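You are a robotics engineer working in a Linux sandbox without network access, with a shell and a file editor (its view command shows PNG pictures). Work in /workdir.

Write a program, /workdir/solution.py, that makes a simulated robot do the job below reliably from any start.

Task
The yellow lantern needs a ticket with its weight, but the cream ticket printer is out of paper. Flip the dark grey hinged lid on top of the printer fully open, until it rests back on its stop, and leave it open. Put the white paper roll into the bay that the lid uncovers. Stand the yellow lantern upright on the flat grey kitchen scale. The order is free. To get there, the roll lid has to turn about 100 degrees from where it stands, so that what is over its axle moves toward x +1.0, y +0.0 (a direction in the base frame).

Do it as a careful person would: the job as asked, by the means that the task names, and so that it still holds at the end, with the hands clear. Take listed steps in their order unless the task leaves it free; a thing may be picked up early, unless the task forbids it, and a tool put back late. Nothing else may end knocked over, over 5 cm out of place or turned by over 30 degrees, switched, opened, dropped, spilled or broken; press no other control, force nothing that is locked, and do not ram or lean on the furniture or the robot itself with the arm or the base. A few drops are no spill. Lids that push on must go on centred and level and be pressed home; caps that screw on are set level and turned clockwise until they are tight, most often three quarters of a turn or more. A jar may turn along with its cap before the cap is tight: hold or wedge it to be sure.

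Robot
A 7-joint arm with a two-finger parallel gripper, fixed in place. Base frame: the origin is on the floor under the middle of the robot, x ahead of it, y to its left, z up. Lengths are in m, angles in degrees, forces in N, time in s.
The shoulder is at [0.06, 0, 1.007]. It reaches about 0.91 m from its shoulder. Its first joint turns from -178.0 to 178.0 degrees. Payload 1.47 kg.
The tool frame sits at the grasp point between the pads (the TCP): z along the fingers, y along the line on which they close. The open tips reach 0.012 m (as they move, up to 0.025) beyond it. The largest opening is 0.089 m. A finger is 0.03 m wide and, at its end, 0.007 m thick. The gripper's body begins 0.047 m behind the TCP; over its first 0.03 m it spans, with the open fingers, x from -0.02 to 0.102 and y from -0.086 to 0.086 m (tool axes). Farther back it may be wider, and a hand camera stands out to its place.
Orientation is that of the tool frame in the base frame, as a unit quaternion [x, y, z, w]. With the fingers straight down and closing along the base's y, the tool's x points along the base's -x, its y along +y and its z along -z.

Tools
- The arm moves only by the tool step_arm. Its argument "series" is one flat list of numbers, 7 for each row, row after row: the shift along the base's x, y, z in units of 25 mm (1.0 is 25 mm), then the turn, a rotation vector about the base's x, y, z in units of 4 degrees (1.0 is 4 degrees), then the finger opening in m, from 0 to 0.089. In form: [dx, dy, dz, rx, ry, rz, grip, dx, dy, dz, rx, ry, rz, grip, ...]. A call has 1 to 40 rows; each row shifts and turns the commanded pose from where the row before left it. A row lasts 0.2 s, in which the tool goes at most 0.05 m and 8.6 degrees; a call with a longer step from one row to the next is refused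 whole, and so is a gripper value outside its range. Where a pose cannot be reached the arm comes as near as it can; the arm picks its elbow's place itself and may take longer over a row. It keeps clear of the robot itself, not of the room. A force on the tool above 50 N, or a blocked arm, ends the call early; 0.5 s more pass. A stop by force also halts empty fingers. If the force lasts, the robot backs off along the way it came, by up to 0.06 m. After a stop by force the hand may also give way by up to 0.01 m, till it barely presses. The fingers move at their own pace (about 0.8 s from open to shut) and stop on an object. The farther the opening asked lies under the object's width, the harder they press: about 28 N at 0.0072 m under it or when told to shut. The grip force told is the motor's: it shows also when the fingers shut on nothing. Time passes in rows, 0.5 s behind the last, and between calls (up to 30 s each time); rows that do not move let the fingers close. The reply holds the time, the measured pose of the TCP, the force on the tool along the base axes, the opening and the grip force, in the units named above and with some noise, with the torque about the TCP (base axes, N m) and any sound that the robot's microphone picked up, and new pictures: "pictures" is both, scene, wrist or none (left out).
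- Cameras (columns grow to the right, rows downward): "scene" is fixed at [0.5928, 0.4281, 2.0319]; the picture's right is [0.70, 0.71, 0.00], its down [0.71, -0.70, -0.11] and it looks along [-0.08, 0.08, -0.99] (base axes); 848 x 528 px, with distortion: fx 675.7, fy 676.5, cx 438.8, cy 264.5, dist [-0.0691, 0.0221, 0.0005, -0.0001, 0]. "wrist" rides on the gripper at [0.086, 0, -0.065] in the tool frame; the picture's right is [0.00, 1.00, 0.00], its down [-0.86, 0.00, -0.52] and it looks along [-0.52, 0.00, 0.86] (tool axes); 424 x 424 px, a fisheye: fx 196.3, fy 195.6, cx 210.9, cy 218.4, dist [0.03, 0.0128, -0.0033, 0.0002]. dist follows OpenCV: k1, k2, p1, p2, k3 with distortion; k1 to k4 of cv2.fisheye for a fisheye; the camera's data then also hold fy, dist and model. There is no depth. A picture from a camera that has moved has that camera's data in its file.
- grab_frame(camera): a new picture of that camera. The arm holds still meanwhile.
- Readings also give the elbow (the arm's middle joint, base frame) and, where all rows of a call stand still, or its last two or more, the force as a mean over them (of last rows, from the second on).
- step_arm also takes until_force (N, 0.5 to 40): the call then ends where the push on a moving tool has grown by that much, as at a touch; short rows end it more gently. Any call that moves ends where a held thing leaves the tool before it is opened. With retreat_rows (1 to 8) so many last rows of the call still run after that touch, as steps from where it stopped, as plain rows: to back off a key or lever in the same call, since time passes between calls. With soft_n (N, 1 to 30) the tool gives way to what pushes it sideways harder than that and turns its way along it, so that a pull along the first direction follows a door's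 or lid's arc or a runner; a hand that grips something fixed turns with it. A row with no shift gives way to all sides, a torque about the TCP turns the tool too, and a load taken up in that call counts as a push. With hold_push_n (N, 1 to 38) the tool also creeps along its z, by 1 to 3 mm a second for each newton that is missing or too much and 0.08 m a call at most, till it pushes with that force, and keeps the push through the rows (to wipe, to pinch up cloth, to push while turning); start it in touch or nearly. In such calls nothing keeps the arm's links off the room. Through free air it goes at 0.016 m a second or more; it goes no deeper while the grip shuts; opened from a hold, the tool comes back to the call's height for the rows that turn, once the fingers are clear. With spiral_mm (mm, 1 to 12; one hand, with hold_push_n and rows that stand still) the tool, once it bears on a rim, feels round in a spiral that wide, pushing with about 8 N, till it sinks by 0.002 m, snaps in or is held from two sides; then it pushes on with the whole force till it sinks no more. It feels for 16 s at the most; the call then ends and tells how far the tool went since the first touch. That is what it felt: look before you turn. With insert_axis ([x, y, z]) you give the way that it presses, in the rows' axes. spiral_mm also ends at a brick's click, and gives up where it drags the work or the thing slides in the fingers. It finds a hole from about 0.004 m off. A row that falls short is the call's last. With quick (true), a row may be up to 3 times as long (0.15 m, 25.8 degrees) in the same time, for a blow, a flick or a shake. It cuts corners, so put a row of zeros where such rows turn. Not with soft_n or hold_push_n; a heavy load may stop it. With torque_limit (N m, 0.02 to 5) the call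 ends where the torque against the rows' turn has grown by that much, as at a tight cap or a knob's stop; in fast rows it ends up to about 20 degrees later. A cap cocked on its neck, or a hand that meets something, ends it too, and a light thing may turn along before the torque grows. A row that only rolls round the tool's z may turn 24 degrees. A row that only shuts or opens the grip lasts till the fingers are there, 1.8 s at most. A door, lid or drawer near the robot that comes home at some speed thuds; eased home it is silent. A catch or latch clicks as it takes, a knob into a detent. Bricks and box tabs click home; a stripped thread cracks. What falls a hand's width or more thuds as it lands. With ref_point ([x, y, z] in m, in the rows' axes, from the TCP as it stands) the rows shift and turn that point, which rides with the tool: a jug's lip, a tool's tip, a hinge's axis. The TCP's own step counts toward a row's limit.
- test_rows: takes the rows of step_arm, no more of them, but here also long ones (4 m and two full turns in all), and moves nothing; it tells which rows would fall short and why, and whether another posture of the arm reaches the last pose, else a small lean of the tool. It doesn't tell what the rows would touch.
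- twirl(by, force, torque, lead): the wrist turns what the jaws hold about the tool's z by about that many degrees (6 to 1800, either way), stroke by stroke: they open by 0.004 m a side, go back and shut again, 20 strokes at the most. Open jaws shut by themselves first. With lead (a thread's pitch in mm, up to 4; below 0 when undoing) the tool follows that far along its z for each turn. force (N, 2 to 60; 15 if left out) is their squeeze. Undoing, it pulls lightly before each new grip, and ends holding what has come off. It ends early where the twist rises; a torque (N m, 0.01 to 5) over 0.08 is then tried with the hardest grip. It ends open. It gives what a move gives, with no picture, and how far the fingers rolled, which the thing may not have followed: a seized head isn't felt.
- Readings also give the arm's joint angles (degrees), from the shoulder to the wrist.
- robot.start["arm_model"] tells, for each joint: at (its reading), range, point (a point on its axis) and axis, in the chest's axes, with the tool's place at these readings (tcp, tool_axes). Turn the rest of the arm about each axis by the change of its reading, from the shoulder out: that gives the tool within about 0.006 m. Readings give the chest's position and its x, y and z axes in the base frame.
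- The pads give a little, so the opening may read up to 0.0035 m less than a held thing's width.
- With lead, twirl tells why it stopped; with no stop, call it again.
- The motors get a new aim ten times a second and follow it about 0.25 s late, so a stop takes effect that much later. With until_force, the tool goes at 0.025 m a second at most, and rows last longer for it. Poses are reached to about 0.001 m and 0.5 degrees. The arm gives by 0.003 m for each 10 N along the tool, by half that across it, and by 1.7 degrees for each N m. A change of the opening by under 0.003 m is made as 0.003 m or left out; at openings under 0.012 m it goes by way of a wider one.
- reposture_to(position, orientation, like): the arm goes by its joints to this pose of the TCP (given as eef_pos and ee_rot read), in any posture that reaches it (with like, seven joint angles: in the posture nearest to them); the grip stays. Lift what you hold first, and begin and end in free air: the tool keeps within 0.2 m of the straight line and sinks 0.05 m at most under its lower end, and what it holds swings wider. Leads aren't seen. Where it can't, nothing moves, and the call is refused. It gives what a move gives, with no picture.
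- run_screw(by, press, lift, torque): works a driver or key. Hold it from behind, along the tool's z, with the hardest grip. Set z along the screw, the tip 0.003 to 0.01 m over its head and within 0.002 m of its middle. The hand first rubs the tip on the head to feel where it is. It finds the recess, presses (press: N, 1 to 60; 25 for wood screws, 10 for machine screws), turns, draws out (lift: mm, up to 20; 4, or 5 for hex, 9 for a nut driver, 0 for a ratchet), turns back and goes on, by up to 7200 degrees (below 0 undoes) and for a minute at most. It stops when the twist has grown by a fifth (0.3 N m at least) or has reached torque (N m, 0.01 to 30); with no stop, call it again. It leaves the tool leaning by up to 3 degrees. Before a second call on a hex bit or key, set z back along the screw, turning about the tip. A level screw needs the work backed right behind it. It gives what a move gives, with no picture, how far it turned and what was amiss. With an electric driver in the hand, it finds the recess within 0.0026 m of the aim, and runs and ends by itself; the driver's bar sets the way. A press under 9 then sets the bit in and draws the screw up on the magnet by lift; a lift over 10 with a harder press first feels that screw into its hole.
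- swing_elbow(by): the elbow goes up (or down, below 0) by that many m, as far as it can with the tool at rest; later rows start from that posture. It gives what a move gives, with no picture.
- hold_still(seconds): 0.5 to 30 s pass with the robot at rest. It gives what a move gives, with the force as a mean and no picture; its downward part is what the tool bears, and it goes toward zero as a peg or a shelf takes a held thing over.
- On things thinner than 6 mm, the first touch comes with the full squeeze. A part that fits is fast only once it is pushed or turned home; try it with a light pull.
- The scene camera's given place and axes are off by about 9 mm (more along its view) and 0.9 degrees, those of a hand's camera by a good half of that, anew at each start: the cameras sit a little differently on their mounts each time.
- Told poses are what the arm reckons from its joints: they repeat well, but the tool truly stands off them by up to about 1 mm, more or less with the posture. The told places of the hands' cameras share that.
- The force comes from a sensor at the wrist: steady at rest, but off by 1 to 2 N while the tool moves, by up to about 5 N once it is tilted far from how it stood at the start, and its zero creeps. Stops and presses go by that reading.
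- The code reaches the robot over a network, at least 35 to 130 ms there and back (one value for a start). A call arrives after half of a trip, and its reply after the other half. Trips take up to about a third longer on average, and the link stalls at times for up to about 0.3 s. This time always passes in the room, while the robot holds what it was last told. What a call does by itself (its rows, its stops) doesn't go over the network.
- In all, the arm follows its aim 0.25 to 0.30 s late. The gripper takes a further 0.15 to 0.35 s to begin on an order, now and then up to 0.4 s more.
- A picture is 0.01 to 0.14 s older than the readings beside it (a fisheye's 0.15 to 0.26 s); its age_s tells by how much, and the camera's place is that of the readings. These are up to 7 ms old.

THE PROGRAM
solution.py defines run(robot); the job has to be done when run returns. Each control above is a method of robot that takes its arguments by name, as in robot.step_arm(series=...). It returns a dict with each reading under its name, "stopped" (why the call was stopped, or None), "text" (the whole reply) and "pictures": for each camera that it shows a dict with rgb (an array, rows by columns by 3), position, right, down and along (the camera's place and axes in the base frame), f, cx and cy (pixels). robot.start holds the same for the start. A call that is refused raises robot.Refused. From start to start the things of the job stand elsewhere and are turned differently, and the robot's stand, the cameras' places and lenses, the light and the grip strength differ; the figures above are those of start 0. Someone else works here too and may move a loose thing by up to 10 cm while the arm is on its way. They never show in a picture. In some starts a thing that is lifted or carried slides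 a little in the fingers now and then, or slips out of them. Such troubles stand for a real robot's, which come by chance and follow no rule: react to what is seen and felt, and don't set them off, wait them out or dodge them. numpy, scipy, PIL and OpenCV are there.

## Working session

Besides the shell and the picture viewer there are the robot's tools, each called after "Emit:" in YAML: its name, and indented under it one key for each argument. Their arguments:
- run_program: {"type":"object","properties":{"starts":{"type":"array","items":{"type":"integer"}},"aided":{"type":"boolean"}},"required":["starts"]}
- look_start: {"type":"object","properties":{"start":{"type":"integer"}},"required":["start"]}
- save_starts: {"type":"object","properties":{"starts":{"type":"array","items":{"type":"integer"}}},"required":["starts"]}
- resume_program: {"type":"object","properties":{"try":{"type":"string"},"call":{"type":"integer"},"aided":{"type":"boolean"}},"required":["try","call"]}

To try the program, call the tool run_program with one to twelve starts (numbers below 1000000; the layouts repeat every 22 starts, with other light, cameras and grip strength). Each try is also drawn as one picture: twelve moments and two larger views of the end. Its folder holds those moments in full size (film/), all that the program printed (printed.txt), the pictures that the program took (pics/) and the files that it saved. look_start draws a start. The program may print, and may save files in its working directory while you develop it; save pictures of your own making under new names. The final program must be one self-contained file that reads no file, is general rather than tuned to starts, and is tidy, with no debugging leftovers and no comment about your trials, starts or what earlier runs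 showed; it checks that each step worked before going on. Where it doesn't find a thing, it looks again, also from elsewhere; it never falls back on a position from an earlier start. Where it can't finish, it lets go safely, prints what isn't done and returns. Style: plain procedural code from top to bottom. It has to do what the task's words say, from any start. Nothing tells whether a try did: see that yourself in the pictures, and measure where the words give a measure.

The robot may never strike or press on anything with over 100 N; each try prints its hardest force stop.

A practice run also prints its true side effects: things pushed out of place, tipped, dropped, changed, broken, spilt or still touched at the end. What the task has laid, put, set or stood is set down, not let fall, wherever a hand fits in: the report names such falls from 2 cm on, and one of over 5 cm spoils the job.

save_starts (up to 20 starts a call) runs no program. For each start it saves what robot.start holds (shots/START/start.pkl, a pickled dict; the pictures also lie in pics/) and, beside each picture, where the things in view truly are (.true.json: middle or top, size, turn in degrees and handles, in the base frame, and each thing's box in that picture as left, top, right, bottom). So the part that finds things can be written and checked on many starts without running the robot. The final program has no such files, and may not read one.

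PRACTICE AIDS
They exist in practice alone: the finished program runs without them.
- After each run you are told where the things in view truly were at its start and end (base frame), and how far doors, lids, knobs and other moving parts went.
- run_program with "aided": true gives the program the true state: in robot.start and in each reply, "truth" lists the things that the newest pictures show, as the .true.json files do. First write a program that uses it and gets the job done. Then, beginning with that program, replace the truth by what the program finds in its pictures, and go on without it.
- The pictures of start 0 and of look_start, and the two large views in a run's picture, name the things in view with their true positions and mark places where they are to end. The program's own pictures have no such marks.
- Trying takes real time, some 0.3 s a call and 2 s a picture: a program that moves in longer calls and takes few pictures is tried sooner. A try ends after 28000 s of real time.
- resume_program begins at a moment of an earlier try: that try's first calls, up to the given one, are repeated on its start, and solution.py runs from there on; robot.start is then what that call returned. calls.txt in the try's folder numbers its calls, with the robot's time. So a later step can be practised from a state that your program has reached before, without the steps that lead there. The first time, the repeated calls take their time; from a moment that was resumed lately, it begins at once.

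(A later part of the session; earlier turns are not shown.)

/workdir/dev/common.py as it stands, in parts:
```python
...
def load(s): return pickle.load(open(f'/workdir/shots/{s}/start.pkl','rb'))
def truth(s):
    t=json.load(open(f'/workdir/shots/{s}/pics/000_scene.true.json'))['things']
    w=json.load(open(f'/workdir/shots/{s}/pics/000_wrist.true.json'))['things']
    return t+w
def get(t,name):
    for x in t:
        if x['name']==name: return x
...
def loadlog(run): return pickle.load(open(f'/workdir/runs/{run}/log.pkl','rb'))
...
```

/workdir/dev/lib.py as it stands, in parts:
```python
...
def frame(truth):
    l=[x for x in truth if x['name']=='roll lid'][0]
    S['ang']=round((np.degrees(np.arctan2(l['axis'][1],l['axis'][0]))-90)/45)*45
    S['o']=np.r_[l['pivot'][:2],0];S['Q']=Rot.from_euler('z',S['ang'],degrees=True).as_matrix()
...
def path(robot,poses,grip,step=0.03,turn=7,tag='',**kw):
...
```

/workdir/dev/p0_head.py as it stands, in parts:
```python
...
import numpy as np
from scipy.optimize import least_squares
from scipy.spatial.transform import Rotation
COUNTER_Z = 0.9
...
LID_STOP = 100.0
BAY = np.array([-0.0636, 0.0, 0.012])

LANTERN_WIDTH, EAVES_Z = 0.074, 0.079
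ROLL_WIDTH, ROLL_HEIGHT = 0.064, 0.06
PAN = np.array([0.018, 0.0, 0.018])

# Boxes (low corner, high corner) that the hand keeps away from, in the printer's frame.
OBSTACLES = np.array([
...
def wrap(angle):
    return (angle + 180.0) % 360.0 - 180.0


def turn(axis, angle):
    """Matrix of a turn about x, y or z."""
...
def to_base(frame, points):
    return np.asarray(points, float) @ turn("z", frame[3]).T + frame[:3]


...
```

View /workdir/dev/a.png

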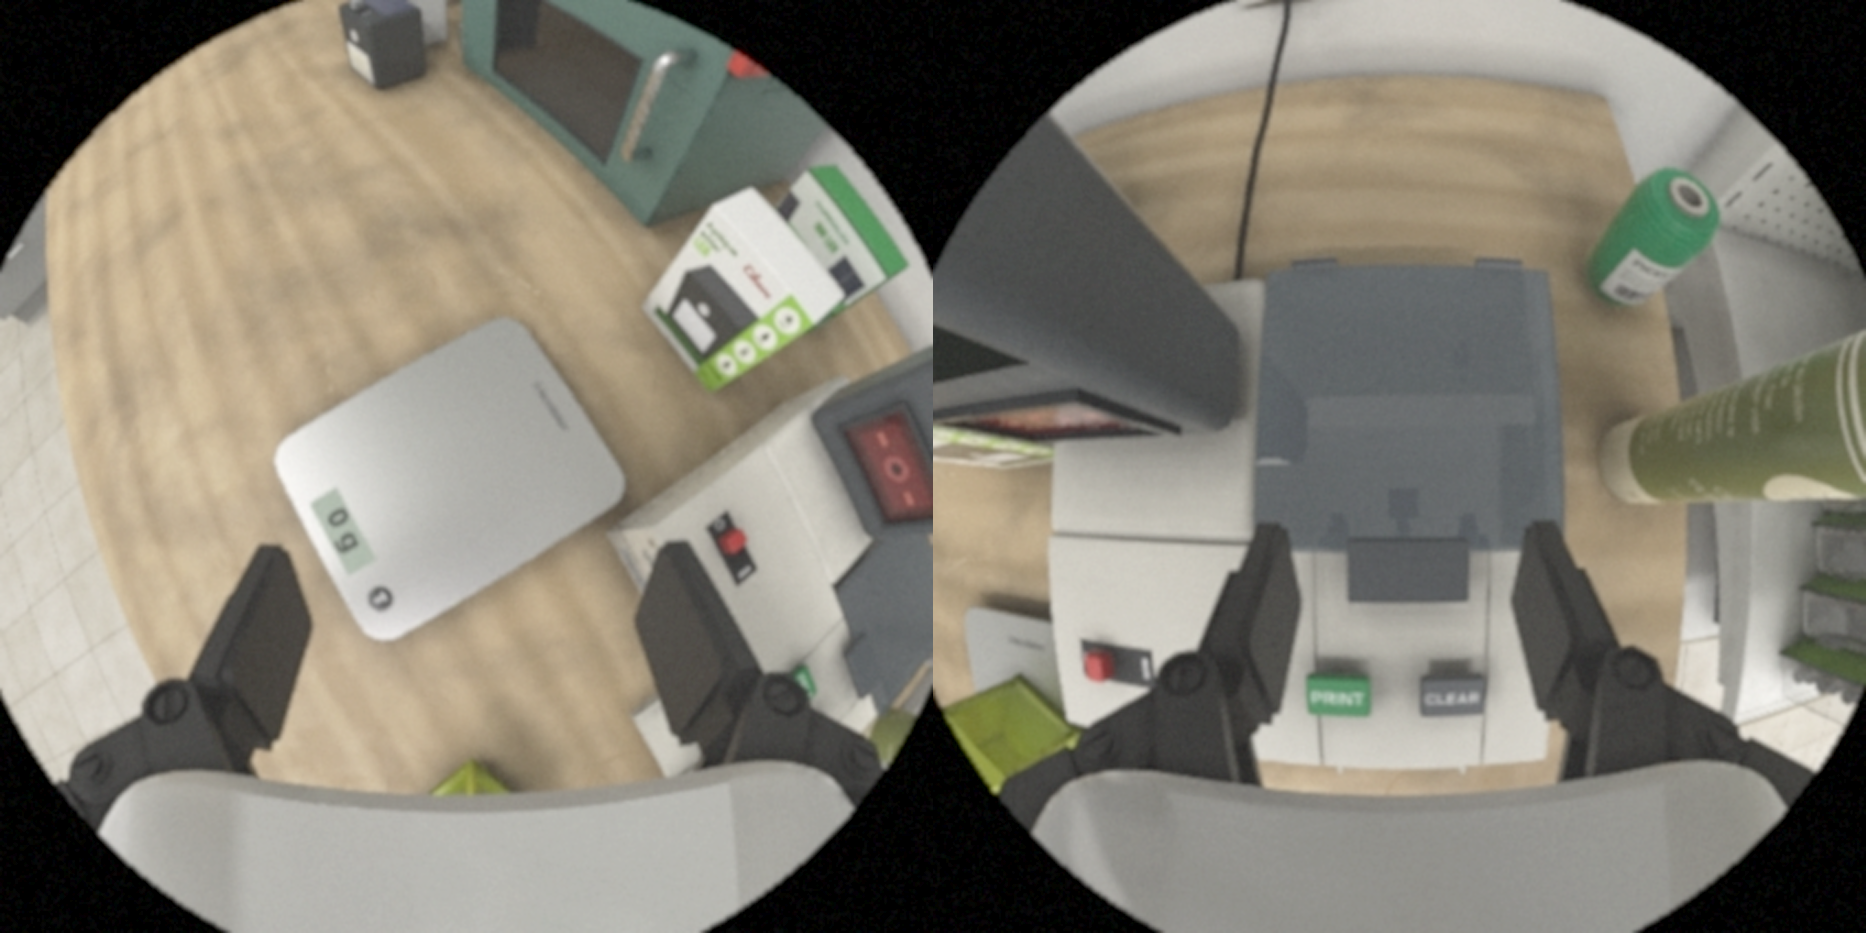

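```bash
cd /workdir; cat > dev/p1_see.py <<'E'
# ---------------------------------------------------------------- pictures

def make_view(picture, offset=np.zeros(4)):
    """A picture as channels (light, warm, green) with its camera, shifted and rolled by offset in its own axes."""
    rgb = picture["rgb"].astype(np.float32)
    fisheye = picture.get("model") == "fisheye"
    rows, columns = np.indices(rgb.shape[:2])
    usable = np.minimum(np.minimum(rows, rgb.shape[0] - rows), np.minimum(columns, rgb.shape[1] - columns)) > 3
    if fisheye:
        usable &= np.hypot(columns - picture["cx"], rows - picture["cy"]) < 1.1 * picture["f"]
        white = np.median(rgb[-45:-20, 170:250], axis=(0, 1))       # the gripper's body
        rgb *= white.mean() / white
    red, green, blue = np.moveaxis(rgb, 2, 0)
    total = red + green + blue
    channels = np.dstack([total / np.percentile(total[usable], 85),
                          3.0 * (red - blue) / (total + 30.0), 2.0 * (2.0 * green - red - blue) / (total + 30.0)])
    axes = np.array([picture["right"], picture["down"], picture["along"]])
    return {"channels": channels.astype(np.float32), "usable": usable.astype(np.uint8), "fisheye": fisheye,
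            "position": picture["position"] + offset[:3] @ axes, "axes": turn("z", offset[3]) @ axes,
            "focus": np.array([picture["f"], picture.get("fy", picture["f"])]),
            "middle": np.array([picture["cx"], picture["cy"]]), "lens": picture.get("dist", np.zeros(5))}


def project(view, points):
    local = (np.asarray(points, float) - view["position"]) @ view["axes"].T
    across, k = np.maximum(np.linalg.norm(local[..., :2], axis=-1), 1e-9), view["lens"]
    angle = np.arctan2(across, local[..., 2])
    if view["fisheye"]:
        radius = angle * np.polyval([k[3], k[2], k[1], k[0], 1.0], np.minimum(angle, 1.4) ** 2)
    else:
        slope = np.tan(np.minimum(angle, 1.0))
        radius = slope * np.polyval([k[4], k[1], k[0], 1.0], slope ** 2)
    return view["middle"] + view["focus"] * local[..., :2] * (radius / across)[..., None]


def sight_lines(view, pixels):
    """Unit rays through pixels of the wrist camera."""
    flat, k = (pixels - view["middle"]) / view["focus"], view["lens"]
    angle = radius = np.maximum(np.linalg.norm(flat, axis=1), 1e-9)
    for _ in range(8):
        angle = radius / np.polyval([k[3], k[2], k[1], k[0], 1.0], angle ** 2)
    return np.c_[flat * (np.sin(angle) / radius)[:, None], np.cos(angle)] @ view["axes"]


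def sample(image, pixels):
    return cv2.remap(image, pixels.astype(np.float32), None, cv2.INTER_LINEAR)


def facing(direction):
    """Axes (two across, one along) of a look in this direction."""
    along = direction / np.linalg.norm(direction)
    across = np.cross([0.0, 1.0, 0.0] if abs(along[1]) < 0.8 else [1.0, 0.0, 0.0], along)
    across /= np.linalg.norm(across)
    return np.array([across, np.cross(along, across), along])


def outline(view, corners, spacing):
    """Places along the outline of a convex solid, clockwise in the picture, as weights of its corners."""
    seen = (corners - view["position"]) @ facing(corners.mean(0) - view["position"]).T
    hull = cv2.convexHull((seen[:, :2] / seen[:, 2:]).astype(np.float32), returnPoints=False).ravel()
    pixels, unit = project(view, corners), np.eye(len(corners))
    places, directions = [], []
    for a, b in zip(hull, np.roll(hull, -1)):
        count = int(np.clip(np.linalg.norm(pixels[b] - pixels[a]) / spacing, 1, 60))
        for share in (np.arange(count) + 0.5) / count:
            places.append(unit[a] + share * (unit[b] - unit[a]))
            directions.append(unit[b] - unit[a])
    return np.array(places), np.array(directions)


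def mask_out(view, corners, margin=3):
    """Marks the pixels that a convex solid covers as unusable."""
    places, _ = outline(view, corners, 6.0)
    polygon = [np.round(project(view, places @ corners)).astype(np.int32)]
    cv2.fillPoly(view["usable"], polygon, 0)
    cv2.polylines(view["usable"], polygon, True, 0, 2 * margin + 1)


def find_pattern(view, pattern, middle, reach, yaws, step):
    """Best places (score, frame) of a level pattern within reach of middle, on the level of middle."""
    (x0, x1, y0, y1), level, patches = pattern
    xs, ys = np.meshgrid(np.arange(x0, x1, step / 4), np.arange(y0, y1, step / 4))
    template = np.zeros(xs.shape + (3,), np.float32)
    for (x, y, half_x, half_y, rounding), colour in patches:
        beyond = np.maximum(np.abs(xs - x) - half_x + rounding, 0), np.maximum(np.abs(ys - y) - half_y + rounding, 0)
        template[np.hypot(*beyond) <= rounding] = colour
    template = cv2.GaussianBlur(template, (0, 0), 2.0)[::4, ::4].copy()

    half = reach + np.hypot(max(-x0, x1), max(-y0, y1))
    count = int(half / step)
    grid = step * np.arange(-count, count + 1)
    pixels = project(view, middle + np.dstack([*np.meshgrid(grid, grid), np.full((len(grid),) * 2, level)]))
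    top, usable = sample(view["channels"], pixels), sample(view["usable"], pixels) > 0
    if not usable.any():
        return []
    top[~usable] = np.median(top[usable], axis=0)
    found, size = [], 2 * int(reach / step) + 1
    for yaw in yaws:
        spin = turn("z", yaw)[:2, :2]
        corner = count + spin @ (np.array([x0, y0]) / step - size // 2)
        shape = (size + template.shape[1] - 1, size + template.shape[0] - 1)
        turned = cv2.warpAffine(top, np.c_[spin, corner], shape, flags=cv2.INTER_LINEAR | cv2.WARP_INVERSE_MAP)
        scores = cv2.matchTemplate(turned, template, cv2.TM_CCOEFF_NORMED)
        for row, column in np.argwhere((scores == cv2.dilate(scores, np.ones((9, 9)))) & (scores > 0.4)):
            shift = spin @ (np.array([column, row]) - size // 2) * step
            found.append((scores[row, column], np.r_[middle + np.r_[shift, 0.0], yaw]))
    return sorted(found, key=lambda place: -place[0])


def fit_edges(view, solids, guess, slack, contrast, searches=(6, 3, 2)):
    """Adjusts guess (by about slack) until the outlines of solids(guess) lie on edges of the picture.

    contrast weighs the channels so that their sum rises from a solid to what is around it.
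    Gives the result and the share of the visible outline that lies on an edge.
    """
    image = cv2.GaussianBlur(view["channels"] @ np.float32(contrast), (0, 0), 0.7)
    guess, slack = np.array(guess, float), np.array(slack, float)
    change = np.zeros(len(guess))
    for search in searches:
        parts = solids(guess + change * slack)
        places, directions = (block_diag(*rows) for rows in zip(*(outline(view, part, 3.0) for part in parts)))
        corners = np.vstack(parts)
        pixels = project(view, places @ corners)
        along = project(view, (places + 0.01 * directions) @ corners) - pixels
        outward = along[:, ::-1] * [1.0, -1.0] / np.maximum(np.linalg.norm(along, axis=1), 1e-9)[:, None]
        steps = np.arange(-search - 1.0, search + 1.1, 0.25)
        lines = pixels[:, None] + steps[:, None] * outward[:, None]
        visible = sample(view["usable"], lines)[:, np.abs(steps) <= 2].all(1)
        profiles = sample(image, lines)
        rise = (profiles[:, 8:] - profiles[:, :-8]) * sample(view["usable"], lines)[:, 4:-4]
        best = np.argmax(rise * np.exp(-0.5 * (steps[4:-4] / search) ** 2), axis=1)
        edge = visible & (rise[np.arange(len(best)), best] > 0.04)
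        if edge.sum() < 10:
            return guess, 0.0
        near = np.maximum(rise, 0.0) ** 4 * (np.abs(steps[4:-4] - steps[4:-4][best, None]) <= 1.0) + 1e-12
        targets = pixels + (near @ steps[4:-4] / near.sum(1))[:, None] * outward

        def misses(trial):
            moved = project(view, places[edge] @ np.vstack(solids(guess + trial * slack)))
            return np.r_[np.sum((moved - targets[edge]) * outward[edge], axis=1), 0.5 * trial]

        result = least_squares(misses, change, loss="cauchy", f_scale=search / 4.0, max_nfev=15)
        change = result.x
    return guess + change * slack, np.sum(np.abs(result.fun[:-len(guess)]) < 1.0) / visible.sum()


def box(x0, x1, y0, y1, z0, z1):
    return np.array(list(itertools.product((x0, x1), (y0, y1), (z0, z1))))


def disc(radius, z, count=24):
    angles = np.linspace(0.0, 2.0 * np.pi, count, endpoint=False)
    return np.c_[radius * np.cos(angles), radius * np.sin(angles), np.full(count, z)]


def finger(side, width):
    """Corners of a finger in the tool's axes."""
    corners = np.vstack([box(-0.015, 0.015, 0.0, 0.007, -0.018, 0.009), box(-0.012, 0.012, 0.0, 0.007, 0.012, 0.012)])
    return (corners + [0.0, width / 2.0, 0.0]) * [1.0, side, 1.0]
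E
cat > dev/t.py <<'E'
import sys;sys.path.insert(0,'/workdir/dev')
import common as C,numpy as np,cv2,pickle,time,glob
np.set_printoptions(precision=4,suppress=True,linewidth=200)
exec(open('/workdir/dev/p0_head.py').read());exec(open('/workdir/dev/p1_see.py').read())
def truth_frame(t):
    l=C.get(t,'roll lid');yaw=np.degrees(np.arctan2(l['axis'][1],l['axis'][0]))-90
    f=np.r_[l['pivot'][:2],0.9,yaw];f[:3]=to_base(f,[0,0.0035,0]);return f
def draw(view,rgb,parts,sc=3,im=None,col=(0,0,255)):
    if im is None: im=(255*(cv2.resize(np.ascontiguousarray(rgb[:,:,::-1]),None,fx=sc,fy=sc,interpolation=cv2.INTER_CUBIC)/255.)**0.7).astype(np.uint8)
    for p in parts:
        pl,_=outline(view,p,3.0)
        for u,v in (project(view,pl@p)+0.5)*sc-0.5: cv2.circle(im,(int(u*16),int(v*16)),16,col,-1,cv2.LINE_AA,4)
    return im
def tile(ims,cols,f='/workdir/dev/a.png'):
    ims=list(ims)
    while len(ims)%cols: ims.append(ims[0]*0)
    cv2.imwrite(f,np.vstack([np.hstack(ims[i:i+cols]) for i in range(0,len(ims),cols)]))
E
sed -i 's/^from scipy.optimize/from scipy.linalg import block_diag\nfrom scipy.optimize/' dev/p0_head.py
cat > dev/t1.py <<'E'
from t import *
ims=[]
for run,idx in (('007_start14',[0,2,3,10,11,16]),('007_start3',[0,2,3,10,11,16]),('004_start12',[1,2,4,10,11,13])):
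    L=C.loadlog(run)
    for i in idx:
        c=L[i];v=make_view(c)
        def solids(x): 
            return [ (( (c['p']+finger(s,c['width'])@c['R'].T - v['position'])@v['axes'].T - x[:3])@turn('z',x[3]).T)@v['axes']+v['position'] for s in (-1,1)]
        t=time.time();x,q=fit_edges(v,solids,np.zeros(4),[.004,.004,.004,.6],(1,0,0),(12,8,4,2,2))
        print(run,i,x*[1e3,1e3,1e3,1],round(q,2),round(time.time()-t,2))
        if i in (2,): ims.append(draw(v,c['rgb'],solids(x),4)[900:1500,200:1500])
tile(ims,1)
E
cd dev; python3 t1.py
```

```text
007_start14 0 [-3.3685  9.0235  6.1635 -0.2265] 0.66 0.03
007_start14 2 [-3.3161  9.1403  6.3168 -0.1638] 0.66 0.03
007_start14 3 [-3.3473  8.9486  6.4746 -0.1613] 0.66 0.03
007_start14 10 [-3.2578  9.2527  5.6479 -0.221 ] 0.66 0.04
007_start14 11 [-3.291   9.3252  6.0503 -0.1913] 0.66 0.03
007_start14 16 [-3.3132  9.1826  6.3146 -0.2801] 0.65 0.03
007_start3 0 [ 0.5682 -0.1246 -1.6755 -4.5135] 0.61 0.04
007_start3 2 [ 0.2139 -0.5666 -1.4796 -4.2368] 0.61 0.05
007_start3 3 [ 0.6717 -0.2852 -1.9051 -4.6087] 0.6 0.04
007_start3 10 [ 0.4962 -0.4207 -1.7883 -4.4271] 0.56 0.03
007_start3 11 [-4.4633 -1.8624  1.0662 -0.2261] 0.51 0.04
007_start3 16 [-4.6856 -1.9979  1.802  -0.048 ] 0.47 0.05
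004_start12 1 [-1.8164  1.3942 -1.5243 -0.4919] 0.59 0.03
004_start12 2 [-2.174   1.6245 -1.3564 -0.3264] 0.59 0.03
004_start12 4 [-2.2689  1.7434 -2.0225 -0.4488] 0.61 0.03
004_start12 10 [-2.6646  0.9884 -1.0368 -0.3044] 0.58 0.03
004_start12 11 [-1.7018  1.5419 -0.8385 -0.4085] 0.54 0.04
004_start12 13 [-1.8894  0.9583 -1.1259 -0.4041] 0.57 0.03
```

View /workdir/dev/a.png

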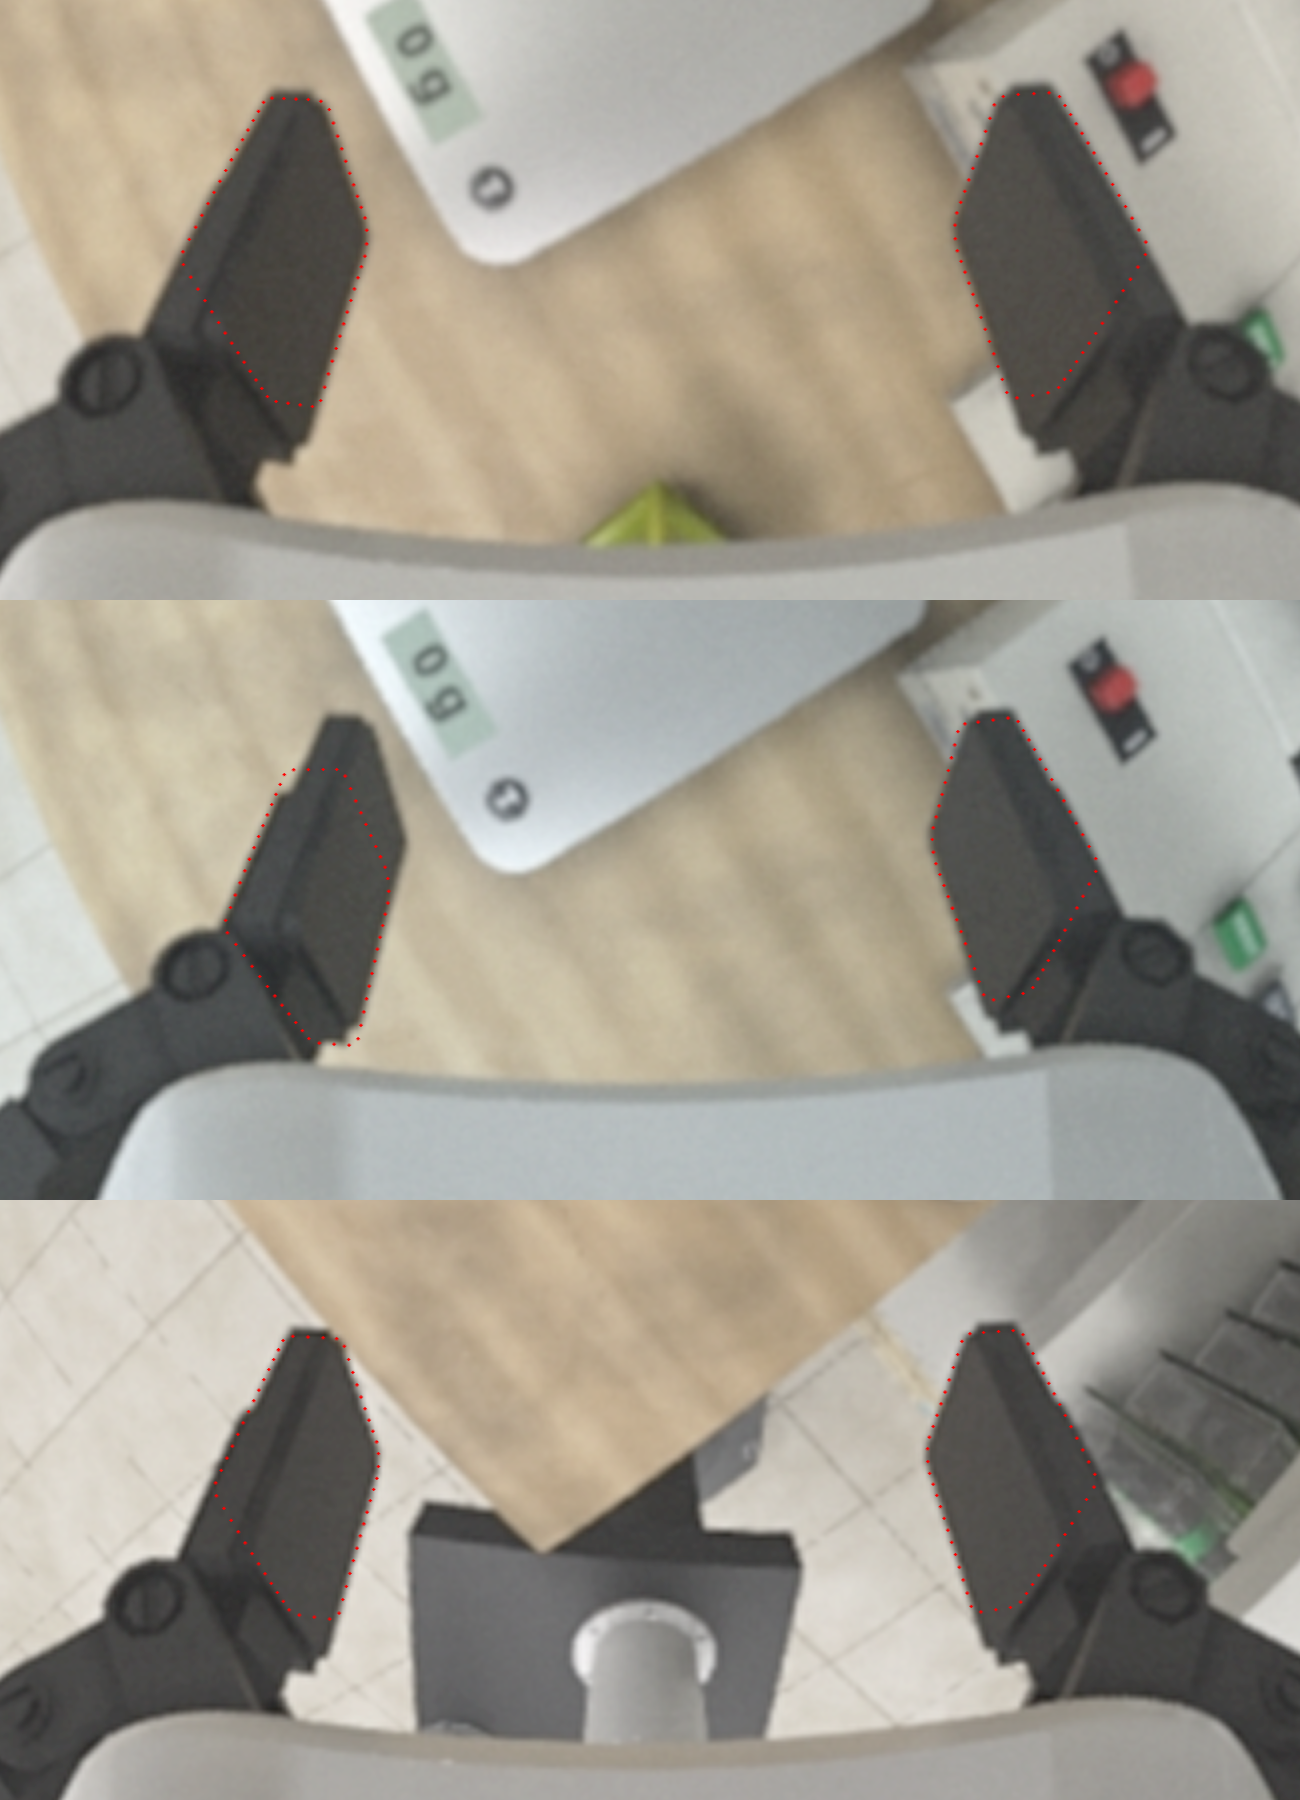

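```bash
cd /workdir/dev; python3 - <<'E'
s=open('p1_see.py').read()
s=s[:s.index('def finger(side, width):')]
s+='''def finger(side, width):
    """Corners of a finger in the tool's axes."""
    corners = np.vstack([box(-0.012, 0.012, 0.0, 0.007, 0.0125, 0.0125), box(-0.015, 0.015, 0.0, 0.007, 0.009, 0.009),
                         box(-0.015, 0.015, 0.0, 0.009, -0.018, -0.012)])
    return (corners + [0.0, width / 2.0, 0.0]) * [1.0, side, 1.0]


# ---------------------------------------------------------------- finding things

def camera_offset(picture, position, axes, width):
    """How the wrist camera sits on its mount, from the outline of the open fingers, and how well that fits."""
    view = make_view(picture)
    fingers = [(position + finger(side, width) @ axes.T - view["position"]) @ view["axes"].T for side in (-1, 1)]

    def solids(offset):
        return [view["position"] + (part - offset[:3]) @ turn("z", offset[3]).T @ view["axes"] for part in fingers]

    fits = [fit_edges(view, solids, (x, y, 0.0, 0.0), (0.006, 0.006, 0.006, 0.4), DARKER, (9, 6, 3, 2))
            for x, y in itertools.product((-0.007, 0.0, 0.007), repeat=2)]
    return max(fits, key=lambda fit: fit[1])


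def fit_frame(view, parts, frame, contrast, searches=(6, 3, 2)):
    """Shifts and turns a frame on its level until its parts match the picture."""
    def solids(flat):
        return [to_base(np.insert(flat, 2, frame[2]), part) for part in parts]

    flat, quality = fit_edges(view, solids, np.delete(frame, 2), (0.01, 0.01, 4.0), contrast, searches)
    return np.insert(flat, 2, frame[2]), quality


def find_printer(view, near, reach, yaws, step=0.003):
    """The printer's frame by the keys and the switch on its deck, looked for within reach of the point near."""
    controls = [box(*sides) - DECK_MIDDLE for sides in CONTROLS]
    for score, deck in find_pattern(view, DECK_PATTERN, np.r_[near[:2], COUNTER_Z], reach, yaws, step)[:4]:
        deck, quality = fit_frame(view, controls, deck, DARKER)
        if DEBUG: print('printer', round(float(score), 2), round(float(quality), 2))
        if score > 0.6 and quality > 0.6:
            return np.r_[to_base(deck, -DECK_MIDDLE), deck[3]]
    return None
'''
open('p1_see.py','w').write(s)
s=open('p0_head.py').read()
s=s.replace('''BAY = np.array([-0.0636, 0.0, 0.012])
''','''BAY = np.array([-0.0636, 0.0, 0.012])
DECK_MIDDLE = np.array([-0.17, 0.055, 0.0])
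CONTROLS = ((-0.189, -0.171, 0.0145, 0.0405, 0.086, 0.096), (-0.189, -0.171, -0.0305, -0.0045, 0.086, 0.096),
            (-0.187, -0.169, 0.113, 0.155, 0.085, 0.087))
''')
s=s.replace('''# Boxes (low corner''','''# A pattern is its extent, its height and rounded patches (x, y, half sides, rounding) with their colours.
# A colour is (light, warm, green) against the pattern's ground.
DECK_PATTERN = ((-0.042, 0.075, -0.112, 0.115), 0.089, (
    ((-0.01, -0.0275, 0.009, 0.013, 0.0), (-0.45, -0.3, 0.9)),      # print key
    ((-0.01, -0.0725, 0.009, 0.013, 0.0), (-0.5, -0.15, 0.0)),      # clear key
    ((-0.008, 0.079, 0.009, 0.021, 0.0), (-0.6, 0.0, 0.0)),         # switch
    ((-0.008, 0.0875, 0.007, 0.007, 0.0), (-0.5, 0.9, -0.5)),       # its slider
    ((0.11, -0.055, 0.061, 0.061, 0.0), (-0.55, -0.15, 0.0))))      # lid or bay
DARKER = (1.0, 0.0, 0.0)
DEBUG = False

# Boxes (low corner''')
open('p0_head.py','w').write(s)
E
cat > t2.py <<'E'
from t import *
import t as T
T.DEBUG=True
for s in range(40):
    st=C.load(s);tf=truth_frame(C.truth(s));c=st['pictures']['scene'];v=make_view(c)
    t0=time.time()
    mid=v['position']+v['axes'][2]*(1.0-v['position'][2])/v['axes'][2][2]
    f=T.find_pattern(v,DECK_PATTERN,np.r_[0.45,0,0.9],0.7,range(0,360,6),0.004)
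    tm=to_base(tf,DECK_MIDDLE)
    good=[x for x in f if np.linalg.norm(x[1][:3]-tm)<0.05 and abs(wrap(x[1][3]-tf[3]))<10]
    bad=[x for x in f if np.linalg.norm(x[1][:3]-tm)>0.05 or abs(wrap(x[1][3]-tf[3]))>30]
    off,q=camera_offset(st['pictures']['wrist'],np.array(st['eef_pos']),Rotation.from_quat(st['ee_rot']).as_matrix(),st['width'])
    print(s,tm[:2],round(tf[3]),'good',good and (round(float(good[0][0]),2),(good[0][1]-np.r_[tm,tf[3]]).round(3)),'bad',round(float(bad[0][0]),2),round(time.time()-t0,1),(off*[1e3,1e3,1e3,1]).round(1),round(q,2))
E
python3 t2.py
```

```text
0 [0.579  0.4975] 0 good (0.85, array([ 0.011, -0.033,  0.   ,  0.   ])) bad 0.61 1.4 [-2.2 -0.1 -8.3 -0.2] 0.63
1 [ 0.7262 -0.0214] -45 good (0.83, array([  0.009,  -0.009,   0.   , 363.   ])) bad 0.62 1.4 [-6.6  0.9  3.1  0.3] 0.6
2 [ 0.7612 -0.0564] -45 good (0.81, array([  0.008,   0.011,   0.   , 363.   ])) bad 0.61 1.4 [-1.2  0.5  6.3  0.4] 0.6
3 [ 0.7612 -0.0564] -45 good (0.81, array([  0.008,  -0.017,   0.   , 357.   ])) bad 0.67 1.5 [-1.  -1.3 -3.2 -3.3] 0.56
4 [ 0.7612 -0.0564] -45 good (0.81, array([ -0.014,   0.01 ,   0.   , 363.   ])) bad 0.66 1.4 [-2.1 -0.7 -1.8 -0.1] 0.66
5 [ 0.7612 -0.0564] -45 good (0.82, array([  0.025,   0.012,   0.   , 363.   ])) bad 0.62 1.4 [ 0.2 -0.5 -3.9  0.5] 0.66
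6 [0.7612 0.0136] -45 good (0.84, array([  0.026,  -0.01 ,   0.   , 363.   ])) bad 0.6 1.4 [-1.2 -3.7 -4.1  0.2] 0.62
7 [ 0.7612 -0.0564] -45 good (0.82, array([ -0.007,  -0.018,   0.   , 363.   ])) bad 0.6 1.4 [ 2.  -2.4  4.5  0.5] 0.66
8 [ 0.7612 -0.0564] -45 good (0.8, array([ -0.026,   0.015,   0.   , 363.   ])) bad 0.64 1.4 [ 0.6 -3.6 -5.9 -0. ] 0.65
9 [ 0.5475 -0.529 ] -90 good (0.85, array([  0.022,  -0.031,   0.   , 360.   ])) bad 0.64 1.5 [-3.1  2.4  3.5 -0.1] 0.64
10 [ 0.7262 -0.0214] -45 good (0.82, array([ -0.001,   0.005,   0.   , 363.   ])) bad 0.6 1.5 [ 2.6  0.6 -1.  -0.8] 0.54
11 [ 0.7612 -0.0564] -45 good (0.81, array([ -0.002,  -0.001,   0.   , 363.   ])) bad 0.67 1.4 [ 2.   0.4  0.7 -0.1] 0.63
12 [ 0.7612 -0.0564] -45 good (0.84, array([  0.007,  -0.009,   0.   , 363.   ])) bad 0.59 1.4 [-1.9  0.5 -1.4 -0.4] 0.64
13 [ 0.7262 -0.0214] -45 good (0.82, array([ -0.015,   0.012,   0.   , 363.   ])) bad 0.64 1.5 [-0.3  8.9  3.5 -0. ] 0.55
14 [ 0.5475 -0.529 ] -90 good (0.86, array([ -0.002,  -0.011,   0.   , 360.   ])) bad 0.59 1.4 [-3.4  7.1  6.2  0.2] 0.64
15 [ 0.7612 -0.0564] -45 good (0.82, array([ -0.008,  -0.005,   0.   , 357.   ])) bad 0.62 1.4 [-4.7 -5.2 -7.  -0.4] 0.65
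16 [ 0.5475 -0.529 ] -90 good (0.83, array([ -0.014,  -0.011,   0.   , 360.   ])) bad 0.62 1.3 [-0.6 -3.9 -2.5 -0.2] 0.64
17 [ 0.7612 -0.0564] -45 good (0.82, array([  0.018,  -0.003,   0.   , 363.   ])) bad 0.63 1.4 [-7.5  1.9 -6.6 -0.2] 0.59
18 [ 0.7612 -0.0564] -45 good (0.82, array([  0.004,  -0.012,   0.   , 363.   ])) bad 0.66 1.3 [-4.2  2.2 -3.1  0. ] 0.63
19 [0.6902 0.0136] -45 good (0.81, array([ -0.017,  -0.005,   0.   , 363.   ])) bad 0.61 1.4 [ 3.2  6.   6.7 -0.3] 0.57
20 [ 0.7612 -0.0564] -45 good (0.79, array([ -0.002,  -0.001,   0.   , 363.   ])) bad 0.63 1.4 [ 0.1 -5.8  1.6 -0.1] 0.68
21 [ 0.7612 -0.0564] -45 good (0.81, array([  0.001,  -0.009,   0.   , 363.   ])) bad 0.66 1.4 [ 0.9  4.   4.1 -0.3] 0.57
22 [0.579  0.4975] 0 good (0.86, array([ 0.019, -0.002,  0.   ,  0.   ])) bad 0.64 1.5 [ 3.3  0.7  7.7 -0.4] 0.53
23 [ 0.7262 -0.0214] -45 good (0.82, array([  0.011,   0.005,   0.   , 363.   ])) bad 0.58 1.6 [-2.6  1.2 -1.  -0.1] 0.62
24 [ 0.7612 -0.0564] -45 good (0.8, array([ -0.008,  -0.001,   0.   , 363.   ])) bad 0.6 1.5 [ 1.3 -1.8  0.7  0.2] 0.61
25 [ 0.7612 -0.0564] -45 good (0.83, array([  0.008,   0.017,   0.   , 363.   ])) bad 0.64 1.5 [-2.9  5.   8.3 -0.5] 0.57
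26 [ 0.7612 -0.0564] -45 good (0.81, array([ -0.007,  -0.018,   0.   , 363.   ])) bad 0.66 1.5 [-6.5 -0.9  2.9 -0.1] 0.61
27 [ 0.7612 -0.0564] -45 good (0.8, array([ -0.003,   0.005,   0.   , 363.   ])) bad 0.67 1.5 [-1.1  1.1 -1.6 -0.3] 0.67
28 [0.7612 0.0136] -45 good (0.8, array([ -0.016,   0.005,   0.   , 357.   ])) bad 0.57 1.5 [ 1.5  6.8 -4.1 -0.3] 0.68
29 [ 0.7612 -0.0564] -45 good (0.81, array([ -0.011,   0.004,   0.   , 357.   ])) bad 0.6 1.5 [ 1.7  3.6 -0.7 -0.6] 0.6
30 [ 0.7612 -0.0564] -45 good (0.81, array([  0.006,  -0.003,   0.   , 363.   ])) bad 0.65 1.5 [-8.1  0.2  1.1 -0.2] 0.59
31 [ 0.5485 -0.529 ] -90 good (0.86, array([ -0.031,  -0.015,   0.   , 360.   ])) bad 0.57 1.4 [ 3.3  4.2  4.4 -0.2] 0.64
32 [ 0.7262 -0.0214] -45 good (0.83, array([  0.004,   0.022,   0.   , 363.   ])) bad 0.6 1.6 [-3.2  4.   7.5  0.4] 0.58
33 [ 0.7612 -0.0574] -45 good (0.82, array([ -0.006,   0.014,   0.   , 363.   ])) bad 0.68 1.5 [-2.6 -4.1  3.2  0.3] 0.7
34 [ 0.7612 -0.0564] -45 good (0.84, array([  0.006,   0.002,   0.   , 363.   ])) bad 0.65 1.5 [-1.6  2.8 -1.6  0.1] 0.64
35 [ 0.7262 -0.0214] -45 good (0.82, array([  0.006,  -0.006,   0.   , 363.   ])) bad 0.59 1.4 [ 3.7 -1.   2.4  0.5] 0.62
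36 [ 0.5475 -0.529 ] -90 good (0.85, array([  0.01 ,   0.021,   0.   , 360.   ])) bad 0.64 1.5 [-2.1  2.8 10.3  0.3] 0.57
37 [ 0.7612 -0.0564] -45 good (0.82, array([ -0.006,   0.013,   0.   , 363.   ])) bad 0.63 1.5 [ 0.8  3.6 11.6  0.1] 0.54
38 [ 0.5475 -0.529 ] -90 good (0.84, array([  0.018,   0.013,   0.   , 360.   ])) bad 0.6 1.5 [-0.2  1.9  3.2  0.1] 0.63
39 [ 0.7612 -0.0564] -45 good (0.83, array([  0.   ,   0.002,   0.   , 363.   ])) bad 0.67 1.4 [1.1 3.8 0.  0.1] 0.61
```

```bash
cd /workdir/dev; python3 - <<'E'
s=open('p1_see.py').read()
s=s.replace('''            return np.r_[np.sum((moved - targets[edge]) * outward[edge], axis=1), 0.5 * trial]

        result = least_squares(misses, change, loss="cauchy", f_scale=search / 4.0, max_nfev=15)
        change = result.x
    return guess + change * slack, np.sum(np.abs(result.fun[:-len(guess)]) < 1.0) / visible.sum()
''','''            return np.r_[np.arctan(np.sum((moved - targets[edge]) * outward[edge], axis=1) * 2.5 / search), trial]

        result = least_squares(misses, change, max_nfev=15)
        change = result.x
    return guess + change * slack, np.sum(np.abs(result.fun[:-len(guess)]) < 0.9) / visible.sum()
''')
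s=s.replace('''    fits = [fit_edges(view, solids, (x, y, 0.0, 0.0), (0.006, 0.006, 0.006, 0.4), DARKER, (9, 6, 3, 2))
            for x, y in itertools.product((-0.007, 0.0, 0.007), repeat=2)]
''','''    fits = [fit_edges(view, solids, (*shift, 0.0), (0.006, 0.006, 0.006, 0.3), DARKER, (9, 6, 3, 2))
            for shift in itertools.product((-0.007, 0.0, 0.007), (-0.007, 0.0, 0.007), (-0.005, 0.005))]
''')
s+='''

def lantern_corners(state):
    """Corners of the lantern; the state is the middle of its foot, its yaw and its leans about its own x and y."""
    ring = disc(0.0135, 0.0, 12)[:, [2, 0, 1]] + [0.0, 0.0, 0.1205]
    corners = np.vstack([box(-0.0346, 0.0346, -0.0346, 0.0346, 0.0, 0.005), box(-0.037, 0.037, -0.037, 0.037, 0.076, 0.079),
                         box(-0.0086, 0.0086, -0.0086, 0.0086, 0.11, 0.11), ring])
    return state[:3] + corners @ lantern_axes(state).T


def lantern_axes(state):
    return turn("z", state[3]) @ turn("y", state[4]) @ turn("x", state[5])


def yellow_blobs(view):
    """For each patch of the lantern's colour, the sight lines round its hull, and which of them border on something hidden."""
    _, warm, green = np.moveaxis(cv2.GaussianBlur(view["channels"], (0, 0), 0.7), 2, 0)
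    mask = (green > 0.3) & (warm > 0.3) & (warm > 0.6 * green) & (view["usable"] > 0)
    count, labels, stats, _ = cv2.connectedComponentsWithStats(mask.astype(np.uint8))
    hidden = cv2.erode(view["usable"], np.ones((5, 5))) == 0
    blobs = []
    for label in np.flatnonzero(stats[1:, cv2.CC_STAT_AREA] > 150) + 1:
        rim = max(cv2.findContours((labels == label).astype(np.uint8), cv2.RETR_EXTERNAL, cv2.CHAIN_APPROX_NONE)[0], key=len)[:, 0]
        blobs.append((sight_lines(view, rim), hidden[rim[:, 1], rim[:, 0]]))
    return blobs


def fit_lantern(sightings, guess, slack):
    """Fits the lantern's extent in every direction to that of the blobs (view, blob). Gives the state and the miss."""
    fan = disc(1.0, 0.0, 48)[:, :2].T
    extents = []
    for view, (lines, hidden) in sightings:
        axes = facing(lines.mean(0))
        seen = lines @ axes.T
        reach = seen[:, :2] / seen[:, 2:] @ fan
        free = reach[hidden].max(0, initial=-np.inf) < reach.max(0) - 0.005
        extents.append((view, axes, reach.max(0), free))

    def gaps(state):
        parts = []
        for view, axes, reach, free in extents:
            seen = (lantern_corners(state) - view["position"]) @ axes.T
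            gap = ((seen[:, :2] / np.maximum(seen[:, 2:], 0.01) @ fan).max(0) - reach) * seen[:, 2].mean()
            parts.append(np.where(free, gap, np.minimum(gap, 0.0)))
        return np.concatenate(parts)

    change = np.zeros(6)
    for scale in (0.01, 0.002):
        change = least_squares(lambda trial: np.r_[np.arctan(gaps(guess + trial * slack) / scale), 0.5 * trial],
                               change, max_nfev=20).x
    state = guess + change * slack
    return state, np.sqrt(np.mean(gaps(state) ** 2))
'''
open('p1_see.py','w').write(s)
E
cat > t3.py <<'E'
from t import *
def tool_of(c): return c['p'],c['R'],c['width']
def mkview(c,off):
    v=make_view(c,off);p,R,w=tool_of(c)
    for s in (-1,1):
        mask_out(v,p+finger(s,w)@R.T)
        mask_out(v,p+(np.vstack([box(-.016,.016,w/2-.002,w/2+.012,-.02,-.02),box(-.016,.016,min(w/2-.01,.025),.086,-.047,-.047),box(0,.016,w/2,w/2+.025,-.025,-.025)])*[1,s,1])@R.T)
    mask_out(v,p+box(0,0.03,-.06,.06,-.07,-.047)@R.T)
    return v
if __name__=='__main__':
  for run in ('007_start14','007_start3','004_start12'):
    L=C.loadlog(run);c=L[2];off,q=camera_offset(c,*tool_of(c));print(run,off,q)
    ims=[]
    for i,c in enumerate(L):
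        if c['name']!='wrist' or c['tag'] not in ('over','hover','mid','at','placed','lantern','start'): continue
        tr=C.get(c['truth'],'yellow tealight lantern')
        if not tr: continue
        v=mkview(c,off);out=[]
        for b in yellow_blobs(v):
            d=b[0].mean(0);z=tr['foot_top_z'][0];p=v['position']+d*(z+0.06-v['position'][2])/d[2]
            t0=time.time()
            st,m=min((fit_lantern([(v,b)],np.r_[p[:2],z,y,0,0],np.array([.05,.05,1e-4,40,.01,.01])) for y in range(0,180,30)),key=lambda f:f[1])
            out.append((m,st))
        out.sort(key=lambda o:o[0])
        if out:
            m,st=out[0];print(i,c['tag'],'miss',[round(float(o[0])*1e3,1) for o in out],'err tool',(((st[:3]-np.r_[tr['centre'][:2],z]))@turn('z',np.degrees(np.arctan2(c['R'][0,1],-c['R'][1,1])))*1e3).round(1),round(wrap(st[3]-tr['yaw']),1),round(time.time()-t0,2))
            im=draw(v,c['rgb'],[lantern_corners(st)],1.5);im[cv2.resize(v['usable'],im.shape[:2],interpolation=0)==0]//=2;im[...,0][cv2.resize(v['usable'],im.shape[:2],interpolation=0)==0]+=100;ims.append(im)
    if run=='007_start14': tile(ims[:6],3)
E
python3 t3.py
```

```text
007_start14 [-0.0033  0.0083  0.0066 -0.1397] 0.5691056910569106
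0 over miss [2.9, 37.8] err tool [ 2.   1.1 -0. ] -89.6 0.12
3 hover miss [1.6] err tool [ 1.7 -0.7 -0.1] -89.3 0.13
4 mid miss [1.6] err tool [ 1.1 -0.2 -0.1] 90.7 0.12
5 at miss [5.3] err tool [ 0.3 -0.9 -0.1] 91.1 0.12
10 placed miss [2.1, 44.4, 54.0] err tool [ 4.  -0.7 -0.1] -179.2 0.12
17 hover miss [1.1] err tool [-3.6 -4.7  0. ] -127.8 0.1
28 over miss [2.3, 40.5] err tool [ 3.8  1.3 -0.1] -89.3 0.12
007_start3 [-0.0046  0.0008 -0.0068 -0.2186] 0.7
0 over miss [2.3] err tool [ 0.1  4.3 -0. ] -177.8 0.13
3 hover miss [2.5, 59.4] err tool [ 0.3  0.5 -0.1] 0.4 0.12
4 mid miss [2.3] err tool [ 0.7 -0.3 -0.1] -179.4 0.12
5 at miss [2.9] err tool [ 0.7  0.4 -0.1] 0.3 0.12
10 placed miss [2.5, 37.8] err tool [ 3.7 -1.  -0.1] 0.2 0.12
17 hover miss [1.8, 57.8] err tool [ 0.9  0.3 -0. ] 94.2 0.12
18 mid miss [1.9] err tool [-0.3 -1.9 -0. ] 90.2 0.12
19 hover miss [2.4] err tool [ 2.3 -0.8 -0. ] 91.3 0.1
20 mid miss [1.1] err tool [-0.  -1.4 -0. ] -1.0 0.1
21 at miss [0.9] err tool [-2.8 -2.4 -0. ] 87.2 0.1
30 over miss [3.1, 41.5] err tool [ 1.5 -1.5 -0. ] -0.8 0.11
004_start12 [-0.0023  0.0004 -0.001  -0.1922] 0.7192982456140351
1 start miss [5.9] err tool [-2.   3.9 -0. ] -96.4 0.12
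2 over miss [4.3] err tool [ 5.   1.5 -0. ] -89.8 0.13
13 lantern miss [2.7] err tool [ 0.3  3.  -0. ] 0.1 0.13
14 lantern miss [2.0] err tool [-40.8   9.   -0.1] 0.9 0.12
15 lantern miss [1.8] err tool [ 2.9  1.2 -0.1] -92.1 0.1
16 lantern miss [1.5] err tool [ 4.7  1.2 -0.1] -93.0 0.08
```

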